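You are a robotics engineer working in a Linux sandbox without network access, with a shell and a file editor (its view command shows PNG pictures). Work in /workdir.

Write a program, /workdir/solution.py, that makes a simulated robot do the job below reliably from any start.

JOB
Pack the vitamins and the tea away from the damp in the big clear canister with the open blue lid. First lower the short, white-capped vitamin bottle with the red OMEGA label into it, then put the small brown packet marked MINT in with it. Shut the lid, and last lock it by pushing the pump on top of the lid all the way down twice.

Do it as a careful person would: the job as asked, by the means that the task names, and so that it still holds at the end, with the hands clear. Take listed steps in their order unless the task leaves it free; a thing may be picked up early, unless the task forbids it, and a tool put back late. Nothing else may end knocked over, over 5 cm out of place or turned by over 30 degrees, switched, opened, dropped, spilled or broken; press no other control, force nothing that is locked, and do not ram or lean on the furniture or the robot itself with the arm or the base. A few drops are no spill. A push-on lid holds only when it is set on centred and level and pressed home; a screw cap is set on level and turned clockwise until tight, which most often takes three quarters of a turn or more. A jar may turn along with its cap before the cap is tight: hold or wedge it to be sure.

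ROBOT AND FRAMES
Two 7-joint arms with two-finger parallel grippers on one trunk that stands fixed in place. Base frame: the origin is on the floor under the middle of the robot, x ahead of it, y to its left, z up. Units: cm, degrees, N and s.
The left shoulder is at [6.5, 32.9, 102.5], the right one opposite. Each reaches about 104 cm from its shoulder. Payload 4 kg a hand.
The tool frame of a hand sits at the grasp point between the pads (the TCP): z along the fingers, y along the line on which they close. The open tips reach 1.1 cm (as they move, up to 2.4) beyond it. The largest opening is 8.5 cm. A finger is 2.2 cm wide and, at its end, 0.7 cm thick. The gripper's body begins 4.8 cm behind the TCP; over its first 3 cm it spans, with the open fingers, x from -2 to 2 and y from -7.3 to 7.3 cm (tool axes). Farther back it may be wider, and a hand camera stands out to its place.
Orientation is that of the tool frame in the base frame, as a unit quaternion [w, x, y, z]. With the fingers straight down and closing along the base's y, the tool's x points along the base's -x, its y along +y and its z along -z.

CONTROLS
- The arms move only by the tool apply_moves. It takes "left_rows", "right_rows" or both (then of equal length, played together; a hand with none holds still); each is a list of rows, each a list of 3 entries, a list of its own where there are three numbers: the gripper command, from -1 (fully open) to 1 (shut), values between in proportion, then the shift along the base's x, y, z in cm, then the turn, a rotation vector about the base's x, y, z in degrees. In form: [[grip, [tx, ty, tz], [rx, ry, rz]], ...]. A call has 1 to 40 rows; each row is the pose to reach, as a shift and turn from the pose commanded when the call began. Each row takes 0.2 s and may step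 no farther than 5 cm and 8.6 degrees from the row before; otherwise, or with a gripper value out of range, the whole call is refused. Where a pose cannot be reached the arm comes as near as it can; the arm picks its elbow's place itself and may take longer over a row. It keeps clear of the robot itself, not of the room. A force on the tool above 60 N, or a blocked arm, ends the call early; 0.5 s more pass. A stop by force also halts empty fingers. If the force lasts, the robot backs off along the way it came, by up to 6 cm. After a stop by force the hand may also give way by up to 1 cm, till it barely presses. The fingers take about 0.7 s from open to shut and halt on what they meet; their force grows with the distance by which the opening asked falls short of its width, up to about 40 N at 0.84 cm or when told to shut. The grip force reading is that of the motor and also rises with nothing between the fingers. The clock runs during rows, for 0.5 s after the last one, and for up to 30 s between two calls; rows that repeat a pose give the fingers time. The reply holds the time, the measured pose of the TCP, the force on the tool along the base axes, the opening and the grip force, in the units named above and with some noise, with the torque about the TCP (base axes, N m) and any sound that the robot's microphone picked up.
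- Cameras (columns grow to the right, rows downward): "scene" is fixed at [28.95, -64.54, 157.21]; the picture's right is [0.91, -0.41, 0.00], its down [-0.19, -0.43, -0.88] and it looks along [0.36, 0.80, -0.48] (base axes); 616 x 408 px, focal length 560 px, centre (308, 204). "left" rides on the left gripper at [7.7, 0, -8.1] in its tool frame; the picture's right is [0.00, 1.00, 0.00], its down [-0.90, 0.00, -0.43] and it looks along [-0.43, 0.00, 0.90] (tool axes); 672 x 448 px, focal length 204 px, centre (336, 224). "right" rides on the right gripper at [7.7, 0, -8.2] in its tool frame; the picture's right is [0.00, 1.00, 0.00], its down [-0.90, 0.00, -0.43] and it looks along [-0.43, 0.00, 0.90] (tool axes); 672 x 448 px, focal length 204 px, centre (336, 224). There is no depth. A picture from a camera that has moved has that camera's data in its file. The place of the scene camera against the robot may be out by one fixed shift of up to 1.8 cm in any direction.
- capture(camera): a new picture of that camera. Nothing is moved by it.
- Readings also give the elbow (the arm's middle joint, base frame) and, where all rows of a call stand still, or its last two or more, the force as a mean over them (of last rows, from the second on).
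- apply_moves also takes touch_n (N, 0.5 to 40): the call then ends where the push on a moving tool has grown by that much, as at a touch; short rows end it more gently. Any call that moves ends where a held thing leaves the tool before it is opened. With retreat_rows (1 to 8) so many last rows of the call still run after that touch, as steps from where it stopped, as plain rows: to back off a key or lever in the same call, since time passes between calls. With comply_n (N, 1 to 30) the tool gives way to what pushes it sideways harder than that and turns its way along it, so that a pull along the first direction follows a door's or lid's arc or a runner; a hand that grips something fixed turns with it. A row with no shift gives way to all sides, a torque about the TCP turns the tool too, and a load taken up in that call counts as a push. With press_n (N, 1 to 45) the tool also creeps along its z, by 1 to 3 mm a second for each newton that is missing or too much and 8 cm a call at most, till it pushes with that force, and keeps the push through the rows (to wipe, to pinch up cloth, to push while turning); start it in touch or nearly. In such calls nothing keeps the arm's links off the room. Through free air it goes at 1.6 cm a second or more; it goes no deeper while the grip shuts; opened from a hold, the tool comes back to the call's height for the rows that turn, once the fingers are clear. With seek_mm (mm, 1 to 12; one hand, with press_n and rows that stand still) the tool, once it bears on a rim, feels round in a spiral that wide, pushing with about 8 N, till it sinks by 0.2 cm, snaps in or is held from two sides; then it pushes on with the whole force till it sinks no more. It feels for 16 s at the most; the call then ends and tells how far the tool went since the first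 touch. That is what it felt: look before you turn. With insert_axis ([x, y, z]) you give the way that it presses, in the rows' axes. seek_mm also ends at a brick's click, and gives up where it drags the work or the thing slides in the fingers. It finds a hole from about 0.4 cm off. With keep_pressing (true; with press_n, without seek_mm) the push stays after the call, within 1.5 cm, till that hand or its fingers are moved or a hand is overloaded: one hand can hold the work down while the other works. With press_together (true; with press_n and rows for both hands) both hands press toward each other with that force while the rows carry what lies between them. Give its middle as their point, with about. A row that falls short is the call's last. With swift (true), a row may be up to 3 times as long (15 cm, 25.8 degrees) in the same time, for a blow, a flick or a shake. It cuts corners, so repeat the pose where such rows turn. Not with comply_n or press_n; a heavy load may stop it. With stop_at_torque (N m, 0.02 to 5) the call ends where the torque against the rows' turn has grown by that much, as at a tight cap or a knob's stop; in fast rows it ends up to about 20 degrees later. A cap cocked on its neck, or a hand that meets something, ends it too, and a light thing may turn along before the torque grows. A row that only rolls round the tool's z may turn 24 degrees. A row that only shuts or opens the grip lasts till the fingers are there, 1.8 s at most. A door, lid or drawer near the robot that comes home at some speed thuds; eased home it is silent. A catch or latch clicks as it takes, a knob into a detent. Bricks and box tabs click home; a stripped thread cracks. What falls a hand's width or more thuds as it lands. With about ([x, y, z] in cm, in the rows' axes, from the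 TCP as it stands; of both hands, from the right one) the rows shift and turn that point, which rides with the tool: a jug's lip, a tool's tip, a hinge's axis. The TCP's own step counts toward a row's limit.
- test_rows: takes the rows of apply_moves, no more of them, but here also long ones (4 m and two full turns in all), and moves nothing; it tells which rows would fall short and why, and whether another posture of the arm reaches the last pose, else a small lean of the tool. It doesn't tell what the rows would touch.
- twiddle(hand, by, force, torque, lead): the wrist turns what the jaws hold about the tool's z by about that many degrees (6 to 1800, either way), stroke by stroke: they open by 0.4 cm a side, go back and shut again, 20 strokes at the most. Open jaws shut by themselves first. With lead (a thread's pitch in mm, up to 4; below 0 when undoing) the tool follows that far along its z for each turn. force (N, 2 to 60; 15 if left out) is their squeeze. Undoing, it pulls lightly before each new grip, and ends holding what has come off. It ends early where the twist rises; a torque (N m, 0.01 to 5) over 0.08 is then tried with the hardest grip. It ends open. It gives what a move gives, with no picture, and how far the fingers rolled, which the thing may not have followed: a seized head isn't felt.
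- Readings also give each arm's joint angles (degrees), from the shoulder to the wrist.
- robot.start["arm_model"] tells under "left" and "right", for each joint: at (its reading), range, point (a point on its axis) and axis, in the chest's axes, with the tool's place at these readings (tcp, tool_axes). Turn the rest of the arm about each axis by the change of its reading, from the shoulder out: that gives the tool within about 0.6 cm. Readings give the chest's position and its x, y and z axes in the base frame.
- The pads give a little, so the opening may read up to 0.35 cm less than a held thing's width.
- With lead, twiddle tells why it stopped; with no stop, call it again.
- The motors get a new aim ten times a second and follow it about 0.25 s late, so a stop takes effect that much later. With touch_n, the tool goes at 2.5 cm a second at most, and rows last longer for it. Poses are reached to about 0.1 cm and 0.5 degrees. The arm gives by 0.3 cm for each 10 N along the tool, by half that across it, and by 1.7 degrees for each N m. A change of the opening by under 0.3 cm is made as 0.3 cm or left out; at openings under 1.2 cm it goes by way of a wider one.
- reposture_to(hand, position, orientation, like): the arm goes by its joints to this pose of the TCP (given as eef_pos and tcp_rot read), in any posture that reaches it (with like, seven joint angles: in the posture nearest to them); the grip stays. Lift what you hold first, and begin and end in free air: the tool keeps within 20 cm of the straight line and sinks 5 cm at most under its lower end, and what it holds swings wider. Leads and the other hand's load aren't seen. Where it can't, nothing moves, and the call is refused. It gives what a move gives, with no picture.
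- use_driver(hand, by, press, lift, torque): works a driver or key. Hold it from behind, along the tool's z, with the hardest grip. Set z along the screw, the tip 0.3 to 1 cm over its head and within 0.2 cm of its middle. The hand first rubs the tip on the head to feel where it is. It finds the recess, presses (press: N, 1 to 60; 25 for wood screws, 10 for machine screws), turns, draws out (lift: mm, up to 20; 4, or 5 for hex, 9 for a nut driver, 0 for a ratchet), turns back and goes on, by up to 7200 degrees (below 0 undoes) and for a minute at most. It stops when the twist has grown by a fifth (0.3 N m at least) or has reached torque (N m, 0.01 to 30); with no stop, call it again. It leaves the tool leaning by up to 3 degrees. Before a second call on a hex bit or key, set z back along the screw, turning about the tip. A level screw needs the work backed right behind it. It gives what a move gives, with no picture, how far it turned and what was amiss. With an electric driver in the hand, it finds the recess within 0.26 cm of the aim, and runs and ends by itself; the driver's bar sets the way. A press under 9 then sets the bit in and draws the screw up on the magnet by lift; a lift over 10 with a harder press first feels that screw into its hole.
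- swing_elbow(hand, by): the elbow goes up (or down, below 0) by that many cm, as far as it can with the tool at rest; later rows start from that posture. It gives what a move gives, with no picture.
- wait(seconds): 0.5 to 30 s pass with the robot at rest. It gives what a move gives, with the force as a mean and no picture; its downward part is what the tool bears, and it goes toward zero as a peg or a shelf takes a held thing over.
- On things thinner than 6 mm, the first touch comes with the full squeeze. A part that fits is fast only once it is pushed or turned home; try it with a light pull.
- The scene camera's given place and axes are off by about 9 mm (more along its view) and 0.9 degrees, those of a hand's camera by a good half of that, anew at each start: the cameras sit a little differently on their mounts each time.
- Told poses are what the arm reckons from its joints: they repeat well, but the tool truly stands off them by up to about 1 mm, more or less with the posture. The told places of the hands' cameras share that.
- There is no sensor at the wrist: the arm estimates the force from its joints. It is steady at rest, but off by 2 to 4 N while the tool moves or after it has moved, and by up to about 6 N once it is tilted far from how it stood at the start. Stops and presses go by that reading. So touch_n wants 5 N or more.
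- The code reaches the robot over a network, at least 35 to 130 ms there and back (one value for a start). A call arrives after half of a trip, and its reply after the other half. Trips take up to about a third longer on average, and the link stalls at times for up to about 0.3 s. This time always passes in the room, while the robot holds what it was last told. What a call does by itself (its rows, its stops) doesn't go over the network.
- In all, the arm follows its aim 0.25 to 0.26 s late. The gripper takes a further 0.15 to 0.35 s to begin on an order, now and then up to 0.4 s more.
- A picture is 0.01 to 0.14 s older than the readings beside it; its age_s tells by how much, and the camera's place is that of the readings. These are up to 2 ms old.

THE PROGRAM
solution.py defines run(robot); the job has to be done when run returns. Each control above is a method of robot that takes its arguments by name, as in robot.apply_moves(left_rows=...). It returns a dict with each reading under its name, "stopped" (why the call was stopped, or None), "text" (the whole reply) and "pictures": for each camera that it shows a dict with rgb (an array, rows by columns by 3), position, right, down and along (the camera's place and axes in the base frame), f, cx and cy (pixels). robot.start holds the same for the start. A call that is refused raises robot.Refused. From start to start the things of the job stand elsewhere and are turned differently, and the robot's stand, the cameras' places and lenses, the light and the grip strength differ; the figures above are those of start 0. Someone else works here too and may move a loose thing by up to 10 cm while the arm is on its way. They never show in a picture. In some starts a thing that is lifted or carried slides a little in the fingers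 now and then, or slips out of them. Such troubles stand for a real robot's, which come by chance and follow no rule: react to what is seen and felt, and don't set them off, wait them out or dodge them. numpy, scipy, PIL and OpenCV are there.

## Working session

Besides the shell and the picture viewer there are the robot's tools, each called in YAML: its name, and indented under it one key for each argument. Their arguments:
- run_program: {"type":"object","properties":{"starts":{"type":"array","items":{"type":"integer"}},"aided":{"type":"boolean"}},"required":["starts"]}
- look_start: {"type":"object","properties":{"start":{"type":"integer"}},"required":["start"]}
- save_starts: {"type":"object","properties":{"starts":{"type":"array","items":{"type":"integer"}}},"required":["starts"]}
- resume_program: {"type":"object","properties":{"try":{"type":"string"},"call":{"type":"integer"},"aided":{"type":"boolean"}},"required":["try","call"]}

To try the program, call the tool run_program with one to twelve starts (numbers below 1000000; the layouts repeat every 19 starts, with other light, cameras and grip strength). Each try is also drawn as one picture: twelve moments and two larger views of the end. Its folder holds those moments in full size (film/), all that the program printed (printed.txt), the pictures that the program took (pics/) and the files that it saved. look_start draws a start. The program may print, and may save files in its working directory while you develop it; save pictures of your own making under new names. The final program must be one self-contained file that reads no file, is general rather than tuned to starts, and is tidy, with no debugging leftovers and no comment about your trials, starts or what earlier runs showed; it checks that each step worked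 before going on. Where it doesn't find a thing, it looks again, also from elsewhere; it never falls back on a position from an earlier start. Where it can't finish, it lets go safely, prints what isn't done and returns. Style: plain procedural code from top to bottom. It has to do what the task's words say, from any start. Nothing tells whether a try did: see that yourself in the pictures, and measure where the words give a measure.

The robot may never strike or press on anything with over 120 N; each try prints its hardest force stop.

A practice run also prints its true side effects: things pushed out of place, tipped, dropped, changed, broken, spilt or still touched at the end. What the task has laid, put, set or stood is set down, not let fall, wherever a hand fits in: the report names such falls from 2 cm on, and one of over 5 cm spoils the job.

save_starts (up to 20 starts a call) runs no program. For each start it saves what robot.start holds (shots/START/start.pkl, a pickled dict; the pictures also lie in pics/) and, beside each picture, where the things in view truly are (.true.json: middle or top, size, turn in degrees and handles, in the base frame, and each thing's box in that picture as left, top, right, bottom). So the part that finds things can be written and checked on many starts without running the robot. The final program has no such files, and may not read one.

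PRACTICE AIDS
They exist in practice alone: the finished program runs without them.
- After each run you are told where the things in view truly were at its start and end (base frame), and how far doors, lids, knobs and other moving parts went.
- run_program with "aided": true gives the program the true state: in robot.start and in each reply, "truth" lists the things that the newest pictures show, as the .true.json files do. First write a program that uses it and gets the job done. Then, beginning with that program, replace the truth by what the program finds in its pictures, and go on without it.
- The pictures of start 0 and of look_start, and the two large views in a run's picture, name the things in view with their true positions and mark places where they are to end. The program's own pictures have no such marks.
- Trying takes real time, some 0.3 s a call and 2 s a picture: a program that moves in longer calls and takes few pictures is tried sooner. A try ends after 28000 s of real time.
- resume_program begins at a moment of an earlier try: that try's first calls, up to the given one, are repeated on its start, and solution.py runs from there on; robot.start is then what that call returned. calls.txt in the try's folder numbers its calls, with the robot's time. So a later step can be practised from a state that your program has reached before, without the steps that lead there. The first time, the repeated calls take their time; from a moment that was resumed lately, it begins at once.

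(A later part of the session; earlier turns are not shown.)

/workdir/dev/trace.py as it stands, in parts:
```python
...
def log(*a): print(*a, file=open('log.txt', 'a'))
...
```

run_program:
  starts: [86,87,88,89,90,91,92,93,94,99,104]

```text
start 86: the program ran to its end; ended at 183 s after 81 calls; force stops 0; side effects: none; picture: runs/015_start86/film.png
truly, at the start (base frame, cm): vitamin bottle middle [71.6, 9.9, 96.2], turned 91.0 degrees; vacuum canister top [59.5, -13.0, 91.5], turned -90.0 degrees; mint packet middle [55.0, 2.4, 92.2], turned 95.0 degrees; vacuum canister lid middle [69.5, -13.0, 111.5], turned to 100.0 degrees (shut 0.0, open 100.0); vacuum canister pump middle [76.6, -13.0, 110.0], slid to -0.0 (shut 0.0, open 2.5); fridge magnet middle [49.1, 45.5, 105.0], turned -90.0 degrees; fridge magnet middle [49.1, 51.1, 115.4], turned -90.0 degrees; fridge magnet middle [49.1, 53.6, 105.0], turned -90.0 degrees; vitamin bottle middle [55.2, 25.5, 97.5], turned -40.0 degrees; fridge magnet middle [49.1, 58.3, 113.8], turned -90.0 degrees; throat spray bottle middle [56.5, 20.0, 98.2], turned -40.0 degrees; fridge magnet middle [49.1, 43.8, 89.0], turned -90.0 degrees; fridge magnet middle [49.1, 55.4, 97.0], turned -90.0 degrees; fridge magnet middle [49.1, 60.4, 105.0], turned -90.0 degrees; fridge magnet middle [49.1, 50.8, 89.9], turned -90.0 degrees; vitamin bottle middle [59.0, 13.5, 97.7], turned -40.0 degrees
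truly, at the end (base frame, cm): vitamin bottle middle [58.8, -8.9, 96.6], turned 161.0 degrees; vacuum canister top [59.5, -13.0, 91.5], turned -90.0 degrees; mint packet middle [59.6, -14.5, 92.6], turned 10.0 degrees; vacuum canister lid middle [59.2, -13.0, 103.1], turned to -0.0 degrees (shut 0.0, open 100.0); vacuum canister pump middle [59.5, -13.0, 110.3], slid to -0.0 (shut 0.0, open 2.5); fridge magnet middle [49.1, 51.1, 115.4], turned -90.0 degrees; fridge magnet middle [49.1, 58.3, 113.8], turned -90.0 degrees; vacuum canister air release key middle [59.5, -17.5, 103.6], slid to -0.0 (shut 0.0, open 0.2); fridge magnet middle [49.1, 53.6, 105.0], turned -90.0 degrees; fridge magnet middle [49.1, 45.5, 105.0], turned -90.0 degrees; fridge magnet middle [49.1, 64.9, 113.1], turned -90.0 degrees; fridge magnet middle [49.1, 60.4, 105.0], turned -90.0 degrees; fridge magnet middle [49.1, 55.4, 97.0], turned -90.0 degrees; fridge door middle [52.6, 61.6, 125.2], turned to 0.0 degrees (shut 0.0, open 112.0); vacuum canister middle [60.3, -13.0, 96.9], turned -90.0 degrees; fridge magnet middle [49.1, 64.2, 97.1], turned -90.0 degrees
truly, parts that move: vacuum canister lid turns from 0 (shut) to 100 (open) degrees: 100 at the start, -0 to 100 on the way, -0 at the end; vacuum canister pump slides from 0 (shut) to 25 (open) mm: -0 at the start, -0 to 25 on the way, -0 at the end; hob power key slides from 0 (shut) to 2 (open) mm: -0 at the start, -0 to -0 on the way, -0 at the end; hob minus key slides from 0 (shut) to 2 (open) mm: -0 at the start, -0 to -0 on the way, -0 at the end; fridge door turns from 0 (shut) to 112 (open) degrees: 0 at the start, 0 to 0 on the way, 0 at the end; vacuum canister air release key slides from 0 (shut) to 2 (open) mm: -0 at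 the start, -0 to -0 on the way, -0 at the end; corner unit drawer slides from 0 (shut) to 450 (open) mm: 0 at the start, 0 to 0 on the way, 0 at the end; soda maker seal slides from 0 (shut) to 12 (open) mm: 0 at the start, 0 to 0 on the way, 0 at the end
Done: both things are packed, the lid is shut and the pump went down twice.

start 87: the program ran to its end; ended at 198 s after 97 calls; force stops 0; side effects: none; picture: runs/015_start87/film.png
truly, at the start (base frame, cm): vitamin bottle middle [71.1, 16.2, 96.2], turned 179.0 degrees; vacuum canister top [59.5, -8.0, 91.5], turned -90.0 degrees; mint packet middle [53.4, 11.3, 92.2], turned -165.0 degrees; vacuum canister lid middle [69.5, -8.0, 111.5], turned to 100.0 degrees (shut 0.0, open 100.0); vacuum canister pump middle [76.6, -8.0, 110.0], slid to -0.0 (shut 0.0, open 2.5); fridge magnet middle [49.1, 50.5, 105.0], turned -90.0 degrees; vitamin bottle middle [55.2, 30.5, 97.5], turned -40.0 degrees; fridge magnet middle [49.1, 56.1, 115.4], turned -90.0 degrees; throat spray bottle middle [56.5, 25.0, 98.2], turned -40.0 degrees; fridge magnet middle [49.1, 58.6, 105.0], turned -90.0 degrees; vitamin bottle middle [59.0, 18.5, 97.7], turned -40.0 degrees; fridge magnet middle [49.1, 48.8, 89.0], turned -90.0 degrees; hob power key middle [60.1, -39.8, 91.6], slid to -0.0 (shut 0.0, open 0.2); hob minus key middle [60.1, -43.8, 91.6], slid to -0.0 (shut 0.0, open 0.2); fridge magnet middle [49.1, 60.4, 97.0], turned -90.0 degrees; fridge magnet middle [49.1, 55.8, 89.9], turned -90.0 degrees
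truly, at the end (base frame, cm): vitamin bottle middle [58.8, -4.0, 96.6], turned -120.0 degrees; vacuum canister top [59.5, -8.0, 91.5], turned -90.0 degrees; mint packet middle [59.8, -9.9, 92.6], turned 101.0 degrees; vacuum canister lid middle [59.2, -8.0, 103.1], turned to -0.0 degrees (shut 0.0, open 100.0); vacuum canister pump middle [59.5, -8.0, 110.3], slid to -0.0 (shut 0.0, open 2.5); fridge magnet middle [49.1, 56.1, 115.4], turned -90.0 degrees; vacuum canister air release key middle [59.5, -12.5, 103.6], slid to -0.0 (shut 0.0, open 0.2); fridge magnet middle [49.1, 50.5, 105.0], turned -90.0 degrees; fridge magnet middle [49.1, 58.6, 105.0], turned -90.0 degrees; fridge magnet middle [49.1, 65.4, 105.0], turned -90.0 degrees; vacuum canister middle [60.3, -8.0, 96.9], turned -90.0 degrees; fridge magnet middle [49.1, 60.4, 97.0], turned -90.0 degrees; fridge door middle [52.6, 66.6, 125.2], turned to 0.0 degrees (shut 0.0, open 112.0); fridge magnet middle [49.1, 69.2, 97.1], turned -90.0 degrees; fridge magnet middle [49.1, 55.8, 89.9], turned -90.0 degrees; fridge magnet middle [49.1, 48.8, 89.0], turned -90.0 degrees
truly, parts that move: vacuum canister lid turns from 0 (shut) to 100 (open) degrees: 100 at the start, -0 to 100 on the way, -0 at the end; vacuum canister pump slides from 0 (shut) to 25 (open) mm: -0 at the start, -0 to 25 on the way, -0 at the end; hob power key slides from 0 (shut) to 2 (open) mm: -0 at the start, -0 to -0 on the way, -0 at the end; hob minus key slides from 0 (shut) to 2 (open) mm: -0 at the start, -0 to -0 on the way, -0 at the end; hob plus key slides from 0 (shut) to 2 (open) mm: -0 at the start, -0 to -0 on the way, -0 at the end; fridge door turns from 0 (shut) to 112 (open) degrees: 0 at the start, 0 to 0 on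 the way, 0 at the end; soda maker seal slides from 0 (shut) to 12 (open) mm: 0 at the start, 0 to 0 on the way, 0 at the end; corner unit drawer slides from 0 (shut) to 450 (open) mm: 0 at the start, 0 to 0 on the way, 0 at the end
Done: both things are packed, the lid is shut and the pump went down twice.

start 88: the program ran to its end; ended at 371 s after 224 calls; force stops 0; side effects: none; picture: runs/015_start88/film.png
truly, at the start (base frame, cm): vitamin bottle middle [58.8, 3.6, 96.2], turned 4.0 degrees; vacuum canister top [54.5, -8.0, 91.5], turned -90.0 degrees; mint packet middle [51.0, 6.0, 92.2], turned -90.0 degrees; vacuum canister lid middle [64.5, -8.0, 111.5], turned to 100.0 degrees (shut 0.0, open 100.0); vacuum canister pump middle [71.6, -8.0, 110.0], slid to -0.0 (shut 0.0, open 2.5); fridge magnet middle [44.1, 50.5, 105.0], turned -90.0 degrees; vitamin bottle middle [50.2, 30.5, 97.5], turned -40.0 degrees; throat spray bottle middle [51.5, 25.0, 98.2], turned -40.0 degrees; fridge magnet middle [44.1, 56.1, 115.4], turned -90.0 degrees; vitamin bottle middle [54.0, 18.5, 97.7], turned -40.0 degrees; fridge magnet middle [44.1, 58.6, 105.0], turned -90.0 degrees; hob power key middle [55.1, -39.8, 91.6], slid to -0.0 (shut 0.0, open 0.2); fridge magnet middle [44.1, 48.8, 89.0], turned -90.0 degrees; hob minus key middle [55.1, -43.8, 91.6], slid to -0.0 (shut 0.0, open 0.2); fridge magnet middle [44.1, 60.4, 97.0], turned -90.0 degrees; fridge magnet middle [44.1, 55.8, 89.9], turned -90.0 degrees
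truly, at the end (base frame, cm): vitamin bottle middle [53.7, -5.1, 96.6], turned 55.0 degrees; vacuum canister top [54.5, -8.0, 91.5], turned -90.0 degrees; mint packet middle [51.0, 6.0, 92.2], turned -90.0 degrees; vacuum canister lid middle [64.5, -8.0, 111.5], turned to 100.0 degrees (shut 0.0, open 100.0); vacuum canister pump middle [71.6, -8.0, 110.0], slid to -0.0 (shut 0.0, open 2.5); fridge magnet middle [44.1, 56.1, 115.4], turned -90.0 degrees; fridge magnet middle [44.1, 50.5, 105.0], turned -90.0 degrees; fridge magnet middle [44.1, 58.6, 105.0], turned -90.0 degrees; fridge magnet middle [44.1, 65.4, 105.0], turned -90.0 degrees; fridge magnet middle [44.1, 60.4, 97.0], turned -90.0 degrees; vacuum canister middle [55.3, -8.0, 96.9], turned -90.0 degrees; fridge door middle [47.6, 66.6, 125.2], turned to 0.0 degrees (shut 0.0, open 112.0); fridge magnet middle [44.1, 69.2, 97.1], turned -90.0 degrees; fridge magnet middle [44.1, 55.8, 89.9], turned -90.0 degrees; fridge magnet middle [44.1, 48.8, 89.0], turned -90.0 degrees; vitamin bottle middle [57.8, 13.5, 96.5], turned -40.0 degrees
truly, parts that move: vacuum canister lid turns from 0 (shut) to 100 (open) degrees: 100 at the start, 100 to 100 on the way, 100 at the end; vacuum canister pump slides from 0 (shut) to 25 (open) mm: -0 at the start, -0 to -0 on the way, -0 at the end; hob power key slides from 0 (shut) to 2 (open) mm: -0 at the start, -0 to -0 on the way, -0 at the end; hob minus key slides from 0 (shut) to 2 (open) mm: -0 at the start, -0 to -0 on the way, -0 at the end; fridge door turns from 0 (shut) to 112 (open) degrees: 0 at the start, 0 to 0 on the way, 0 at the end; hob one zone key slides from 0 (shut) to 2 (open) mm: -0 at the start, -0 to -0 on the way, -0 at the end
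Stopped because the packet could not be brought into the canister. Not done: put the packet in, shut the lid, push the pump down twice.

start 89: the program ran to its end; ended at 176 s after 79 calls; force stops 0; side effects: none; picture: runs/015_start89/film.png
truly, at the start (base frame, cm): vitamin bottle middle [70.5, 10.6, 96.2], turned -94.0 degrees; vacuum canister top [64.5, -3.0, 91.5], turned -90.0 degrees; mint packet middle [57.7, 10.7, 92.2], turned -104.0 degrees; vacuum canister lid middle [74.5, -3.0, 111.5], turned to 100.0 degrees (shut 0.0, open 100.0); vacuum canister pump middle [81.6, -3.0, 110.0], slid to -0.0 (shut 0.0, open 2.5); vitamin bottle middle [60.2, 35.5, 97.5], turned -40.0 degrees; throat spray bottle middle [61.5, 30.0, 98.2], turned -40.0 degrees; fridge magnet middle [54.1, 55.5, 105.0], turned -90.0 degrees; fridge magnet middle [54.1, 58.0, 120.6], turned -90.0 degrees; vitamin bottle middle [64.0, 23.5, 97.7], turned -40.0 degrees; fridge magnet middle [54.1, 61.1, 115.4], turned -90.0 degrees; hob power key middle [65.1, -34.8, 91.6], slid to -0.0 (shut 0.0, open 0.2); fridge magnet middle [54.1, 63.6, 105.0], turned -90.0 degrees; hob minus key middle [65.1, -38.8, 91.6], slid to -0.0 (shut 0.0, open 0.2); fridge magnet middle [54.1, 53.8, 89.0], turned -90.0 degrees; hob plus key middle [65.1, -42.8, 91.6], slid to -0.0 (shut 0.0, open 0.2)
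truly, at the end (base frame, cm): vitamin bottle middle [64.5, 1.1, 96.6], turned -33.0 degrees; vacuum canister top [64.5, -3.0, 91.5], turned -90.0 degrees; mint packet middle [64.3, -5.4, 92.6], turned 89.0 degrees; vacuum canister lid middle [64.2, -3.0, 103.1], turned to -0.0 degrees (shut 0.0, open 100.0); vacuum canister pump middle [64.5, -3.0, 110.3], slid to -0.0 (shut 0.0, open 2.5); vacuum canister air release key middle [64.5, -7.5, 103.6], slid to -0.0 (shut 0.0, open 0.2); fridge magnet middle [54.1, 58.0, 120.6], turned -90.0 degrees; fridge magnet middle [54.1, 61.1, 115.4], turned -90.0 degrees; fridge magnet middle [54.1, 55.5, 105.0], turned -90.0 degrees; fridge magnet middle [54.1, 64.9, 121.2], turned -90.0 degrees; fridge magnet middle [54.1, 63.6, 105.0], turned -90.0 degrees; fridge magnet middle [54.1, 70.1, 121.1], turned -90.0 degrees; vacuum canister middle [65.3, -3.0, 96.9], turned -90.0 degrees; fridge magnet middle [54.1, 70.4, 105.0], turned -90.0 degrees; fridge magnet middle [54.1, 65.4, 97.0], turned -90.0 degrees; magnetic planner middle [54.3, 67.0, 137.0], turned -90.0 degrees
truly, parts that move: vacuum canister lid turns from 0 (shut) to 100 (open) degrees: 100 at the start, -0 to 100 on the way, -0 at the end; vacuum canister pump slides from 0 (shut) to 25 (open) mm: -0 at the start, -0 to 25 on the way, -0 at the end; hob power key slides from 0 (shut) to 2 (open) mm: -0 at the start, -0 to -0 on the way, -0 at the end; hob minus key slides from 0 (shut) to 2 (open) mm: -0 at the start, -0 to -0 on the way, -0 at the end; hob plus key slides from 0 (shut) to 2 (open) mm: -0 at the start, -0 to -0 on the way, -0 at the end; hob one zone key slides from 0 (shut) to 2 (open) mm: -0 at the start, -0 to -0 on the way, -0 at the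 end; fridge door turns from 0 (shut) to 112 (open) degrees: 0 at the start, 0 to 0 on the way, 0 at the end; soda maker seal slides from 0 (shut) to 12 (open) mm: 0 at the start, 0 to 0 on the way, 0 at the end
Done: both things are packed, the lid is shut and the pump went down twice.

start 90: the program ran to its end; ended at 185 s after 82 calls; force stops 0; side effects: none; picture: runs/015_start90/film.png
truly, at the start (base frame, cm): vitamin bottle middle [71.8, 15.6, 96.2], turned 123.0 degrees; vacuum canister top [59.5, -8.0, 91.5], turned -90.0 degrees; mint packet middle [58.7, 4.5, 92.2], turned -74.0 degrees; vacuum canister lid middle [69.5, -8.0, 111.5], turned to 100.0 degrees (shut 0.0, open 100.0); vacuum canister pump middle [76.6, -8.0, 110.0], slid to -0.0 (shut 0.0, open 2.5); fridge magnet middle [49.1, 50.5, 105.0], turned -90.0 degrees; vitamin bottle middle [55.2, 30.5, 97.5], turned -40.0 degrees; fridge magnet middle [49.1, 53.0, 120.6], turned -90.0 degrees; fridge magnet middle [49.1, 56.1, 115.4], turned -90.0 degrees; throat spray bottle middle [56.5, 25.0, 98.2], turned -40.0 degrees; fridge magnet middle [49.1, 58.6, 105.0], turned -90.0 degrees; fridge magnet middle [49.1, 59.9, 121.2], turned -90.0 degrees; vitamin bottle middle [59.0, 18.5, 97.7], turned -40.0 degrees; fridge magnet middle [49.1, 48.8, 89.0], turned -90.0 degrees; hob power key middle [60.1, -39.8, 91.6], slid to -0.0 (shut 0.0, open 0.2); fridge magnet middle [49.1, 63.3, 113.8], turned -90.0 degrees
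truly, at the end (base frame, cm): vitamin bottle middle [58.6, -4.0, 96.6], turned -177.0 degrees; vacuum canister top [59.5, -8.0, 91.5], turned -90.0 degrees; mint packet middle [60.1, -11.1, 92.6], turned 102.0 degrees; vacuum canister lid middle [59.2, -8.0, 103.1], turned to -0.0 degrees (shut 0.0, open 100.0); vacuum canister pump middle [59.5, -8.0, 110.3], slid to -0.0 (shut 0.0, open 2.5); fridge magnet middle [49.1, 56.1, 115.4], turned -90.0 degrees; fridge magnet middle [49.1, 53.0, 120.6], turned -90.0 degrees; vacuum canister air release key middle [59.5, -12.5, 103.6], slid to -0.0 (shut 0.0, open 0.2); fridge magnet middle [49.1, 59.9, 121.2], turned -90.0 degrees; fridge magnet middle [49.1, 50.5, 105.0], turned -90.0 degrees; fridge magnet middle [49.1, 63.3, 113.8], turned -90.0 degrees; fridge magnet middle [49.1, 58.6, 105.0], turned -90.0 degrees; fridge magnet middle [49.1, 65.1, 121.1], turned -90.0 degrees; fridge magnet middle [49.1, 65.4, 105.0], turned -90.0 degrees; fridge magnet middle [49.1, 69.9, 113.1], turned -90.0 degrees; fridge magnet middle [49.1, 70.9, 120.3], turned -90.0 degrees
truly, parts that move: vacuum canister lid turns from 0 (shut) to 100 (open) degrees: 100 at the start, -0 to 100 on the way, -0 at the end; vacuum canister pump slides from 0 (shut) to 25 (open) mm: -0 at the start, -0 to 25 on the way, -0 at the end; hob power key slides from 0 (shut) to 2 (open) mm: -0 at the start, -0 to -0 on the way, -0 at the end; hob minus key slides from 0 (shut) to 2 (open) mm: -0 at the start, -0 to -0 on the way, -0 at the end; hob plus key slides from 0 (shut) to 2 (open) mm: -0 at the start, -0 to -0 on the way, -0 at the end; soda maker seal slides from 0 (shut) to 12 (open) mm: 0 at the start, 0 to 0 on the way, 0 at the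 end; corner unit drawer slides from 0 (shut) to 450 (open) mm: 0 at the start, 0 to 0 on the way, 0 at the end; vacuum canister air release key slides from 0 (shut) to 2 (open) mm: -0 at the start, -0 to -0 on the way, -0 at the end
Done: both things are packed, the lid is shut and the pump went down twice.

start 91: the program ran to its end; ended at 174 s after 79 calls; force stops 0; side effects: none; picture: runs/015_start91/film.png
truly, at the start (base frame, cm): vitamin bottle middle [68.8, 12.2, 96.2], turned -40.0 degrees; vacuum canister top [54.5, -8.0, 91.5], turned -90.0 degrees; mint packet middle [48.5, 6.4, 92.2], turned 117.0 degrees; vacuum canister lid middle [64.5, -8.0, 111.5], turned to 100.0 degrees (shut 0.0, open 100.0); vacuum canister pump middle [71.6, -8.0, 110.0], slid to -0.0 (shut 0.0, open 2.5); fridge magnet middle [44.1, 50.5, 105.0], turned -90.0 degrees; vitamin bottle middle [50.2, 30.5, 97.5], turned -40.0 degrees; throat spray bottle middle [51.5, 25.0, 98.2], turned -40.0 degrees; fridge magnet middle [44.1, 56.1, 115.4], turned -90.0 degrees; vitamin bottle middle [54.0, 18.5, 97.7], turned -40.0 degrees; fridge magnet middle [44.1, 58.6, 105.0], turned -90.0 degrees; hob power key middle [55.1, -39.8, 91.6], slid to -0.0 (shut 0.0, open 0.2); fridge magnet middle [44.1, 48.8, 89.0], turned -90.0 degrees; hob minus key middle [55.1, -43.8, 91.6], slid to -0.0 (shut 0.0, open 0.2); fridge magnet middle [44.1, 60.4, 97.0], turned -90.0 degrees; fridge magnet middle [44.1, 55.8, 89.9], turned -90.0 degrees
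truly, at the end (base frame, cm): vitamin bottle middle [53.8, -4.1, 96.6], turned 51.0 degrees; mint packet middle [54.9, -9.8, 92.6], turned 100.0 degrees; vacuum canister lid middle [54.2, -8.0, 103.1], turned to -0.0 degrees (shut 0.0, open 100.0); vacuum canister pump middle [54.5, -8.0, 110.3], slid to -0.0 (shut 0.0, open 2.5); fridge magnet middle [44.1, 56.1, 115.4], turned -90.0 degrees; vacuum canister air release key middle [54.5, -12.5, 103.6], slid to -0.0 (shut 0.0, open 0.2); fridge magnet middle [44.1, 50.5, 105.0], turned -90.0 degrees; fridge magnet middle [44.1, 58.6, 105.0], turned -90.0 degrees; fridge magnet middle [44.1, 65.4, 105.0], turned -90.0 degrees; fridge magnet middle [44.1, 60.4, 97.0], turned -90.0 degrees; vacuum canister middle [55.3, -8.0, 96.9], turned -90.0 degrees; fridge door middle [47.6, 66.6, 125.2], turned to 0.0 degrees (shut 0.0, open 112.0); fridge magnet middle [44.1, 69.2, 97.1], turned -90.0 degrees; fridge magnet middle [44.1, 55.8, 89.9], turned -90.0 degrees; fridge magnet middle [44.1, 48.8, 89.0], turned -90.0 degrees; vitamin bottle middle [57.8, 13.5, 96.5], turned -40.0 degrees
truly, parts that move: vacuum canister lid turns from 0 (shut) to 100 (open) degrees: 100 at the start, -0 to 100 on the way, -0 at the end; vacuum canister pump slides from 0 (shut) to 25 (open) mm: -0 at the start, -0 to 25 on the way, -0 at the end; hob power key slides from 0 (shut) to 2 (open) mm: -0 at the start, -0 to -0 on the way, -0 at the end; hob minus key slides from 0 (shut) to 2 (open) mm: -0 at the start, -0 to -0 on the way, -0 at the end; fridge door turns from 0 (shut) to 112 (open) degrees: 0 at the start, 0 to 0 on the way, 0 at the end; soda maker seal slides from 0 (shut) to 12 (open) mm: 0 at the start, 0 to 0 on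 the way, 0 at the end; corner unit drawer slides from 0 (shut) to 450 (open) mm: 0 at the start, 0 to 0 on the way, 0 at the end; vacuum canister air release key slides from 0 (shut) to 2 (open) mm: -0 at the start, -0 to -0 on the way, -0 at the end
Done: both things are packed, the lid is shut and the pump went down twice.

start 92: the program ran to its end; ended at 229 s after 108 calls; force stops 0; side effects: none; picture: runs/015_start92/film.png
truly, at the start (base frame, cm): vitamin bottle middle [68.8, 12.2, 96.2], turned -40.0 degrees; vacuum canister top [54.5, -8.0, 91.5], turned -90.0 degrees; mint packet middle [60.0, 4.7, 92.2], turned -50.0 degrees; vacuum canister lid middle [64.5, -8.0, 111.5], turned to 100.0 degrees (shut 0.0, open 100.0); vacuum canister pump middle [71.6, -8.0, 110.0], slid to -0.0 (shut 0.0, open 2.5); fridge magnet middle [44.1, 50.5, 105.0], turned -90.0 degrees; vitamin bottle middle [50.2, 30.5, 97.5], turned -40.0 degrees; throat spray bottle middle [51.5, 25.0, 98.2], turned -40.0 degrees; fridge magnet middle [44.1, 56.1, 115.4], turned -90.0 degrees; vitamin bottle middle [54.0, 18.5, 97.7], turned -40.0 degrees; fridge magnet middle [44.1, 58.6, 105.0], turned -90.0 degrees; hob power key middle [55.1, -39.8, 91.6], slid to -0.0 (shut 0.0, open 0.2); fridge magnet middle [44.1, 48.8, 89.0], turned -90.0 degrees; hob minus key middle [55.1, -43.8, 91.6], slid to -0.0 (shut 0.0, open 0.2); hob plus key middle [55.1, -47.8, 91.6], slid to -0.0 (shut 0.0, open 0.2); fridge magnet middle [44.1, 60.4, 97.0], turned -90.0 degrees
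truly, at the end (base frame, cm): vitamin bottle middle [53.8, -3.9, 96.6], turned 70.0 degrees; vacuum canister top [54.5, -8.0, 91.5], turned -90.0 degrees; mint packet middle [55.0, -10.6, 92.6], turned -80.0 degrees; vacuum canister lid middle [54.2, -8.0, 103.1], turned to -0.0 degrees (shut 0.0, open 100.0); vacuum canister pump middle [54.5, -8.0, 110.3], slid to -0.0 (shut 0.0, open 2.5); fridge magnet middle [44.1, 56.1, 115.4], turned -90.0 degrees; vacuum canister air release key middle [54.5, -12.5, 103.6], slid to -0.0 (shut 0.0, open 0.2); fridge magnet middle [44.1, 50.5, 105.0], turned -90.0 degrees; fridge magnet middle [44.1, 58.6, 105.0], turned -90.0 degrees; fridge magnet middle [44.1, 65.4, 105.0], turned -90.0 degrees; fridge magnet middle [44.1, 60.4, 97.0], turned -90.0 degrees; vacuum canister middle [55.3, -8.0, 96.9], turned -90.0 degrees; fridge door middle [47.6, 66.6, 125.2], turned to 0.0 degrees (shut 0.0, open 112.0); fridge magnet middle [44.1, 69.2, 97.1], turned -90.0 degrees; fridge magnet middle [44.1, 55.8, 89.9], turned -90.0 degrees; fridge magnet middle [44.1, 48.8, 89.0], turned -90.0 degrees
truly, parts that move: vacuum canister lid turns from 0 (shut) to 100 (open) degrees: 100 at the start, -0 to 100 on the way, -0 at the end; vacuum canister pump slides from 0 (shut) to 25 (open) mm: -0 at the start, -0 to 25 on the way, -0 at the end; hob power key slides from 0 (shut) to 2 (open) mm: -0 at the start, -0 to -0 on the way, -0 at the end; hob minus key slides from 0 (shut) to 2 (open) mm: -0 at the start, -0 to -0 on the way, -0 at the end; hob plus key slides from 0 (shut) to 2 (open) mm: -0 at the start, -0 to -0 on the way, -0 at the end; fridge door turns from 0 (shut) to 112 (open) degrees: 0 at the start, 0 to 0 on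 the way, 0 at the end; hob one zone key slides from 0 (shut) to 2 (open) mm: -0 at the start, -0 to -0 on the way, -0 at the end; soda maker seal slides from 0 (shut) to 12 (open) mm: 0 at the start, 0 to 0 on the way, 0 at the end
Done: both things are packed, the lid is shut and the pump went down twice.

start 93: the program ran to its end; ended at 186 s after 79 calls; force stops 0; side effects: none; picture: runs/015_start93/film.png
truly, at the start (base frame, cm): vitamin bottle middle [78.8, 7.2, 96.2], turned -40.0 degrees; vacuum canister top [64.5, -13.0, 91.5], turned -90.0 degrees; mint packet middle [62.8, 0.0, 92.2], turned 173.0 degrees; vacuum canister lid middle [74.5, -13.0, 111.5], turned to 100.0 degrees (shut 0.0, open 100.0); vacuum canister pump middle [81.6, -13.0, 110.0], slid to -0.0 (shut 0.0, open 2.5); fridge magnet middle [54.1, 45.5, 105.0], turned -90.0 degrees; fridge magnet middle [54.1, 53.6, 105.0], turned -90.0 degrees; vitamin bottle middle [60.2, 25.5, 97.5], turned -40.0 degrees; fridge magnet middle [54.1, 58.3, 113.8], turned -90.0 degrees; fridge magnet middle [54.1, 43.8, 89.0], turned -90.0 degrees; throat spray bottle middle [61.5, 20.0, 98.2], turned -40.0 degrees; fridge magnet middle [54.1, 55.4, 97.0], turned -90.0 degrees; fridge magnet middle [54.1, 60.4, 105.0], turned -90.0 degrees; fridge magnet middle [54.1, 50.8, 89.9], turned -90.0 degrees; fridge magnet middle [54.1, 64.9, 113.1], turned -90.0 degrees; vitamin bottle middle [64.0, 13.5, 97.7], turned -40.0 degrees
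truly, at the end (base frame, cm): vitamin bottle middle [63.8, -9.2, 96.6], turned 51.0 degrees; vacuum canister top [64.5, -13.0, 91.5], turned -90.0 degrees; mint packet middle [65.0, -14.9, 92.6], turned 97.0 degrees; vacuum canister lid middle [64.2, -13.0, 103.1], turned to -0.0 degrees (shut 0.0, open 100.0); vacuum canister pump middle [64.5, -13.0, 110.3], slid to -0.0 (shut 0.0, open 2.5); fridge magnet middle [54.1, 51.1, 115.4], turned -90.0 degrees; fridge magnet middle [54.1, 48.0, 120.6], turned -90.0 degrees; fridge magnet middle [54.1, 58.3, 113.8], turned -90.0 degrees; vacuum canister air release key middle [64.5, -17.5, 103.6], slid to -0.0 (shut 0.0, open 0.2); fridge magnet middle [54.1, 53.6, 105.0], turned -90.0 degrees; fridge magnet middle [54.1, 45.5, 105.0], turned -90.0 degrees; fridge magnet middle [54.1, 64.9, 113.1], turned -90.0 degrees; fridge magnet middle [54.1, 60.4, 105.0], turned -90.0 degrees; fridge magnet middle [54.1, 55.4, 97.0], turned -90.0 degrees; vacuum canister middle [65.3, -13.0, 96.9], turned -90.0 degrees; fridge door middle [57.6, 61.6, 125.2], turned to 0.0 degrees (shut 0.0, open 112.0)
truly, parts that move: vacuum canister lid turns from 0 (shut) to 100 (open) degrees: 100 at the start, -0 to 100 on the way, -0 at the end; vacuum canister pump slides from 0 (shut) to 25 (open) mm: -0 at the start, -0 to 25 on the way, -0 at the end; hob power key slides from 0 (shut) to 2 (open) mm: -0 at the start, -0 to -0 on the way, -0 at the end; fridge door turns from 0 (shut) to 112 (open) degrees: 0 at the start, 0 to 0 on the way, 0 at the end; hob minus key slides from 0 (shut) to 2 (open) mm: -0 at the start, -0 to -0 on the way, -0 at the end; hob plus key slides from 0 (shut) to 2 (open) mm: -0 at the start, -0 to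 -0 on the way, -0 at the end; soda maker seal slides from 0 (shut) to 12 (open) mm: 0 at the start, 0 to 0 on the way, 0 at the end; corner unit drawer slides from 0 (shut) to 450 (open) mm: 0 at the start, 0 to 0 on the way, 0 at the end
Done: both things are packed, the lid is shut and the pump went down twice.

start 94: the program ran to its end; ended at 172 s after 80 calls; force stops 0; side effects: none; picture: runs/015_start94/film.png
truly, at the start (base frame, cm): vitamin bottle middle [70.9, 4.8, 96.2], turned -19.0 degrees; vacuum canister top [64.5, -8.0, 91.5], turned -90.0 degrees; mint packet middle [59.1, 10.7, 92.2], turned -120.0 degrees; vacuum canister lid middle [74.5, -8.0, 111.5], turned to 100.0 degrees (shut 0.0, open 100.0); vacuum canister pump middle [81.6, -8.0, 110.0], slid to -0.0 (shut 0.0, open 2.5); fridge magnet middle [54.1, 50.5, 105.0], turned -90.0 degrees; fridge magnet middle [54.1, 53.0, 120.6], turned -90.0 degrees; vitamin bottle middle [60.2, 30.5, 97.5], turned -40.0 degrees; fridge magnet middle [54.1, 56.1, 115.4], turned -90.0 degrees; throat spray bottle middle [61.5, 25.0, 98.2], turned -40.0 degrees; fridge magnet middle [54.1, 58.6, 105.0], turned -90.0 degrees; fridge magnet middle [54.1, 59.9, 121.2], turned -90.0 degrees; fridge magnet middle [54.1, 48.8, 89.0], turned -90.0 degrees; vitamin bottle middle [64.0, 18.5, 97.7], turned -40.0 degrees; fridge magnet middle [54.1, 63.3, 113.8], turned -90.0 degrees; fridge magnet middle [54.1, 60.4, 97.0], turned -90.0 degrees
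truly, at the end (base frame, cm): vitamin bottle middle [64.0, -4.1, 96.6], turned 52.0 degrees; vacuum canister top [64.5, -8.0, 91.5], turned -90.0 degrees; mint packet middle [64.9, -9.8, 92.6], turned 99.0 degrees; vacuum canister lid middle [64.2, -8.0, 103.1], turned to -0.0 degrees (shut 0.0, open 100.0); vacuum canister pump middle [64.5, -8.0, 110.3], slid to -0.0 (shut 0.0, open 2.5); vacuum canister air release key middle [64.5, -12.5, 103.6], slid to -0.0 (shut 0.0, open 0.2); fridge magnet middle [54.1, 56.1, 115.4], turned -90.0 degrees; fridge magnet middle [54.1, 53.0, 120.6], turned -90.0 degrees; fridge magnet middle [54.1, 59.9, 121.2], turned -90.0 degrees; fridge magnet middle [54.1, 50.5, 105.0], turned -90.0 degrees; fridge magnet middle [54.1, 63.3, 113.8], turned -90.0 degrees; fridge magnet middle [54.1, 58.6, 105.0], turned -90.0 degrees; fridge magnet middle [54.1, 65.1, 121.1], turned -90.0 degrees; fridge magnet middle [54.1, 65.4, 105.0], turned -90.0 degrees; fridge magnet middle [54.1, 69.9, 113.1], turned -90.0 degrees; vacuum canister middle [65.3, -8.0, 96.9], turned -90.0 degrees
truly, parts that move: vacuum canister lid turns from 0 (shut) to 100 (open) degrees: 100 at the start, -0 to 100 on the way, -0 at the end; vacuum canister pump slides from 0 (shut) to 25 (open) mm: -0 at the start, -0 to 25 on the way, -0 at the end; hob power key slides from 0 (shut) to 2 (open) mm: -0 at the start, -0 to -0 on the way, -0 at the end; hob minus key slides from 0 (shut) to 2 (open) mm: -0 at the start, -0 to -0 on the way, -0 at the end; hob plus key slides from 0 (shut) to 2 (open) mm: -0 at the start, -0 to -0 on the way, -0 at the end; fridge door turns from 0 (shut) to 112 (open) degrees: 0 at the start, 0 to 0 on the way, 0 at the end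; soda maker seal slides from 0 (shut) to 12 (open) mm: 0 at the start, 0 to 0 on the way, 0 at the end; corner unit drawer slides from 0 (shut) to 450 (open) mm: 0 at the start, 0 to 0 on the way, 0 at the end
Done: both things are packed, the lid is shut and the pump went down twice.

start 99: the program ran to its end; ended at 177 s after 79 calls; force stops 0; side effects: none; picture: runs/015_start99/film.png
truly, at the start (base frame, cm): vitamin bottle middle [68.8, 12.2, 96.2], turned -40.0 degrees; vacuum canister top [54.5, -8.0, 91.5], turned -90.0 degrees; mint packet middle [48.3, 7.2, 92.2], turned 29.0 degrees; vacuum canister lid middle [64.5, -8.0, 111.5], turned to 100.0 degrees (shut 0.0, open 100.0); vacuum canister pump middle [71.6, -8.0, 110.0], slid to -0.0 (shut 0.0, open 2.5); fridge magnet middle [44.1, 50.5, 105.0], turned -90.0 degrees; vitamin bottle middle [50.2, 30.5, 97.5], turned -40.0 degrees; throat spray bottle middle [51.5, 25.0, 98.2], turned -40.0 degrees; fridge magnet middle [44.1, 56.1, 115.4], turned -90.0 degrees; vitamin bottle middle [54.0, 18.5, 97.7], turned -40.0 degrees; fridge magnet middle [44.1, 58.6, 105.0], turned -90.0 degrees; hob power key middle [55.1, -39.8, 91.6], slid to -0.0 (shut 0.0, open 0.2); fridge magnet middle [44.1, 48.8, 89.0], turned -90.0 degrees; hob minus key middle [55.1, -43.8, 91.6], slid to -0.0 (shut 0.0, open 0.2); hob plus key middle [55.1, -47.8, 91.6], slid to -0.0 (shut 0.0, open 0.2); fridge magnet middle [44.1, 60.4, 97.0], turned -90.0 degrees
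truly, at the end (base frame, cm): vitamin bottle middle [54.0, -4.0, 96.6], turned 40.0 degrees; vacuum canister top [54.5, -8.0, 91.5], turned -90.0 degrees; mint packet middle [54.9, -10.1, 92.6], turned -81.0 degrees; vacuum canister lid middle [54.2, -8.0, 103.1], turned to -0.0 degrees (shut 0.0, open 100.0); vacuum canister pump middle [54.5, -8.0, 110.3], slid to -0.0 (shut 0.0, open 2.5); fridge magnet middle [44.1, 56.1, 115.4], turned -90.0 degrees; vacuum canister air release key middle [54.5, -12.5, 103.6], slid to -0.0 (shut 0.0, open 0.2); fridge magnet middle [44.1, 50.5, 105.0], turned -90.0 degrees; fridge magnet middle [44.1, 58.6, 105.0], turned -90.0 degrees; fridge magnet middle [44.1, 65.4, 105.0], turned -90.0 degrees; fridge magnet middle [44.1, 60.4, 97.0], turned -90.0 degrees; vacuum canister middle [55.3, -8.0, 96.9], turned -90.0 degrees; fridge door middle [47.6, 66.6, 125.2], turned to 0.0 degrees (shut 0.0, open 112.0); fridge magnet middle [44.1, 69.2, 97.1], turned -90.0 degrees; fridge magnet middle [44.1, 55.8, 89.9], turned -90.0 degrees; fridge magnet middle [44.1, 48.8, 89.0], turned -90.0 degrees
truly, parts that move: vacuum canister lid turns from 0 (shut) to 100 (open) degrees: 100 at the start, -0 to 100 on the way, -0 at the end; vacuum canister pump slides from 0 (shut) to 25 (open) mm: -0 at the start, -0 to 25 on the way, -0 at the end; hob power key slides from 0 (shut) to 2 (open) mm: -0 at the start, -0 to -0 on the way, -0 at the end; hob minus key slides from 0 (shut) to 2 (open) mm: -0 at the start, -0 to -0 on the way, -0 at the end; hob plus key slides from 0 (shut) to 2 (open) mm: -0 at the start, -0 to -0 on the way, -0 at the end; fridge door turns from 0 (shut) to 112 (open) degrees: 0 at the start, 0 to 0 on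 the way, 0 at the end; vacuum canister air release key slides from 0 (shut) to 2 (open) mm: -0 at the start, -0 to -0 on the way, -0 at the end; soda maker seal slides from 0 (shut) to 12 (open) mm: 0 at the start, 0 to 0 on the way, 0 at the end
Done: both things are packed, the lid is shut and the pump went down twice.

start 104: the program ran to its end; ended at 168 s after 74 calls; force stops 0; side effects: none; picture: runs/015_start104/film.png
truly, at the start (base frame, cm): vitamin bottle middle [73.8, 17.2, 96.2], turned -40.0 degrees; vacuum canister top [59.5, -3.0, 91.5], turned -90.0 degrees; mint packet middle [52.9, 12.3, 92.2], turned 89.0 degrees; vacuum canister lid middle [69.5, -3.0, 111.5], turned to 100.0 degrees (shut 0.0, open 100.0); vacuum canister pump middle [76.6, -3.0, 110.0], slid to -0.0 (shut 0.0, open 2.5); vitamin bottle middle [55.2, 35.5, 97.5], turned -40.0 degrees; throat spray bottle middle [56.5, 30.0, 98.2], turned -40.0 degrees; fridge magnet middle [49.1, 55.5, 105.0], turned -90.0 degrees; vitamin bottle middle [59.0, 23.5, 97.7], turned -40.0 degrees; fridge magnet middle [49.1, 61.1, 115.4], turned -90.0 degrees; hob power key middle [60.1, -34.8, 91.6], slid to -0.0 (shut 0.0, open 0.2); hob minus key middle [60.1, -38.8, 91.6], slid to -0.0 (shut 0.0, open 0.2); hob plus key middle [60.1, -42.8, 91.6], slid to -0.0 (shut 0.0, open 0.2); fridge magnet middle [49.1, 63.6, 105.0], turned -90.0 degrees; fridge magnet middle [49.1, 53.8, 89.0], turned -90.0 degrees; vitamin bottle middle [62.8, 18.5, 96.5], turned -40.0 degrees
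truly, at the end (base frame, cm): vitamin bottle middle [58.8, 0.8, 96.6], turned 40.0 degrees; vacuum canister top [59.5, -3.0, 91.5], turned -90.0 degrees; mint packet middle [60.0, -6.3, 92.6], turned -81.0 degrees; vacuum canister lid middle [59.2, -3.0, 103.1], turned to 0.0 degrees (shut 0.0, open 100.0); vacuum canister pump middle [59.5, -3.0, 110.3], slid to -0.0 (shut 0.0, open 2.5); vacuum canister air release key middle [59.5, -7.5, 103.6], slid to -0.0 (shut 0.0, open 0.2); fridge magnet middle [49.1, 61.1, 115.4], turned -90.0 degrees; fridge magnet middle [49.1, 55.5, 105.0], turned -90.0 degrees; fridge magnet middle [49.1, 63.6, 105.0], turned -90.0 degrees; vacuum canister middle [60.3, -3.0, 96.9], turned -90.0 degrees; fridge magnet middle [49.1, 70.4, 105.0], turned -90.0 degrees; fridge magnet middle [49.1, 65.4, 97.0], turned -90.0 degrees; fridge door middle [52.6, 71.6, 125.2], turned to 0.0 degrees (shut 0.0, open 112.0); fridge magnet middle [49.1, 53.8, 89.0], turned -90.0 degrees; fridge magnet middle [49.1, 60.8, 89.9], turned -90.0 degrees; fridge magnet middle [49.1, 74.2, 97.1], turned -90.0 degrees
truly, parts that move: vacuum canister lid turns from 0 (shut) to 100 (open) degrees: 100 at the start, -0 to 100 on the way, 0 at the end; vacuum canister pump slides from 0 (shut) to 25 (open) mm: -0 at the start, -0 to 25 on the way, -0 at the end; hob power key slides from 0 (shut) to 2 (open) mm: -0 at the start, -0 to -0 on the way, -0 at the end; hob minus key slides from 0 (shut) to 2 (open) mm: -0 at the start, -0 to -0 on the way, -0 at the end; hob plus key slides from 0 (shut) to 2 (open) mm: -0 at the start, -0 to -0 on the way, -0 at the end; hob three zone key slides from 0 (shut) to 2 (open) mm: -0 at the start, -0 to -0 on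 the way, -0 at the end; fridge door turns from 0 (shut) to 112 (open) degrees: 0 at the start, 0 to 0 on the way, 0 at the end; soda maker seal slides from 0 (shut) to 12 (open) mm: 0 at the start, 0 to 0 on the way, 0 at the end
Done: both things are packed, the lid is shut and the pump went down twice.
```

```bash
cd /workdir; cat > dev/lg.sh <<'E'
#!/bin/bash
# brief log
grep -v -e 'plan_route 0.[0-9]s [0-9]' -e '/travel done' -e ' swing ' -e '  picture' -e 'park_arms' -e 'go_by_joints 0.0s (True' -e fit_canister -e 'find_thing' -e 'locate_canister/set_f' runs/$1/log.txt | sed -E 's/np.float64//g; s/ q \[[^]]*\]//; s/stopped in row//; s/\(right hand\): the force on the tool changed.*//; s/ +/ /g' | cut -c1-${2:-140}
E
dev/lg.sh 015_start88 | head -24; echo; dev/lg.sh 015_start87 | grep -B6 -A3 -e False -e lost -e heard| head -30; echo;  dev/lg.sh 015_start92 | grep -B6 -A3 -e False -e lost -e heard| head -30; grep -H -e heard -e LOAD -e short -e 'joints.*False' runs/015*/log.txt | sed -E 's/ err .*\[.heard/ heard/' | cut -c1-150
```

```text
 survey 7.1s [([54.26, -7.94, 90.88], 0, 1.0), ([58.5, 3.6, 96.17], 3, 1.0), ([50.71, 5.95, 92.19], 90, 1.0), (100.2), array([-0.51, 0.43, -
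 choose_grip 0.2s ('bottle', 'y50 t35', 35, 'room 0.47')
 still_there 0.0s ('bottle', True, ([58.54, 3.54, 96.16], 11, 1.0))
 65.9 pick_up done 5 [ 56.02 0.49 106.02] y50 t35 err 0.06 F [-1.1, -0.7, 1.3] w 6.0 0.1 
 69.5 pick_up done 15 [ 58.32 3.4 100.58] y50 t35 err 0.10 F [-0.4, 0.8, 0.4] w 6.04 0.0 
 71.6 pick_up/set_fingers done 3 [ 58.36 3.37 100.62] y50 t35 err 0.06 F [-0.2, -0.2, 1.4] w 4.76 24.4 
 73.0 pick_up done 4 [ 58.35 3.35 102.12] y50 t35 err 0.02 F [0.0, -0.9, -0.7] w 4.76 24.6 
 pick_up 0.3s True
 LOAD MOVED [-2.38 0. 3.8 ] [-2.62 0. 4.72] [0. 6.03 0. ]
 canister_still_there 0.0s True
 79.7 lower_in done 2 [ 53.7 -4.29 114.54] y100 t29 err 0.07 F [-0.6, 0.0, 0.7] w 4.56 24.2 
 86.0 lower_in touch 29 [ 53.53 -4.27 102.21] y100 t29 err 0.99 F [-0.8, -0.1, 1.4] w 4.56 24.6 28 
 87.7 lower_in/set_fingers done 3 [ 53.54 -4.27 102.22] y100 t29 err 0.01 F [-0.6, 0.2, 1.2] w 5.47 0.1 
 91.5 lower_in done 16 [ 53.61 -4.29 114.53] y100 t29 err 0.02 F [-0.5, -0.1, 0.3] w 5.47 0.2 
 lower_in 0.3s True
 still_there 0.0s ('bottle', True, ([53.49, -5.2, 96.81], 56, 1.0))
 choose_grip 0.7s None
 pick_up 0.7s False
 survey 3.7s [([54.26, -7.95, 90.87], 0, 1.0), ([53.49, -5.22, 96.8], 56, 1.0), ([50.71, 5.97, 92.17], 90, 1.0), (100.2), array([-0.51, 0.43
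 choose_grip 0.7s None
 pick_up 0.7s False
 survey 3.8s [([54.26, -7.96, 90.87], 0, 1.0), ([53.48, -5.22, 96.8], 56, 1.0), ([50.71, 5.97, 92.15], 90, 1.0), (100.2), array([-0.51, 0.43
 choose_grip 0.7s None
 pick_up 0.7s False

 105.5 lower_in done 2 [ 59.66 -9.04 108.42] y-79 t6 err 0.05 F [0.3, -1.2, -1.2] w 4.88 31.7 
 111.2 lower_in done 26 [59.65 -9.01 96.28] y-79 t6 err 0.09 F [0.0, -1.4, -0.2] w 4.88 32.2 
 112.8 lower_in/set_fingers done 3 [59.68 -9.01 96.35] y-79 t6 err 0.08 F [0.2, -1.9, -0.2] w 5.6 0.0 
 116.6 lower_in done 16 [ 59.66 -9. 108.38] y-79 t6 err 0.03 F [-0.9, -1.1, -0.1] w 5.6 0.1 
 lower_in 0.4s True
 still_there 0.0s ('packet', True, ([60.01, -10.34, 93.98], -84, 0.91))
 canister_still_there 0.0s False
 swing_lid 0.2s False
 canister_still_there 0.0s True
 158.2 shut_lid/swing_lid done 18 [ 70.14 -9.27 120.19] y160 t90 err 0.07 F [-2.3, 0.4, -2.6] w 3.0 0.1 
 171.7 shut_lid/swing_lid done 62 [ 49.58 -9.38 102.37] y-20 t90 err 0.06 F [-3.0, 0.7, -0.4] w 3.0 0.0 

 canister_still_there 0.0s True
 118.1 lower_in done 2 [ 54.67 -8.96 106.85] y101 t6 err 0.04 F [-0.6, -1.2, -1.0] w 4.92 20.9 
 123.6 lower_in done 24 [54.69 -8.92 95.58] y101 t6 err 0.06 F [-0.5, 0.2, -0.3] w 4.92 20.7 
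 125.2 lower_in/set_fingers done 3 [54.68 -8.91 95.66] y101 t6 err 0.08 F [-0.3, -1.0, 0.9] w 5.64 0.0 
 128.9 lower_in done 15 [ 54.74 -8.9 106.82] y101 t6 err 0.06 F [-0.1, -0.7, -1.6] w 5.64 0.1 
 lower_in 0.8s True
 still_there 0.0s ('packet', False, ([54.99, -10.53, 94.21], 101, 1.0))
 area_inside 0.0s 5.2858474863906455
 survey 3.3s [([54.5, -7.98, 90.98], 0, 1.0), ([53.7, -3.79, 96.56], 119, 1.0), ([55.05, -10.61, 92.57], 100, 1.0), (99.5), array([ 0.22, -0
 canister_still_there 0.0s True
runs/015_start88/log.txt:    LOAD MOVED [-2.38  0.    3.8 ] [-2.62  0.    4.72] [0.   6.03 0.  ]
runs/015_start93/log.txt:    LOAD MOVED [ 0.52 -0.    2.8 ] [ 0.45 -0.    3.38] [ 0.   -3.93 -0.  ]
runs/015_start99/log.txt: 150.3 shut_lid/swing_lid done 62 [ 44.75  -9.41 102.5 ] y-20 t90 heard: thud'] 
```

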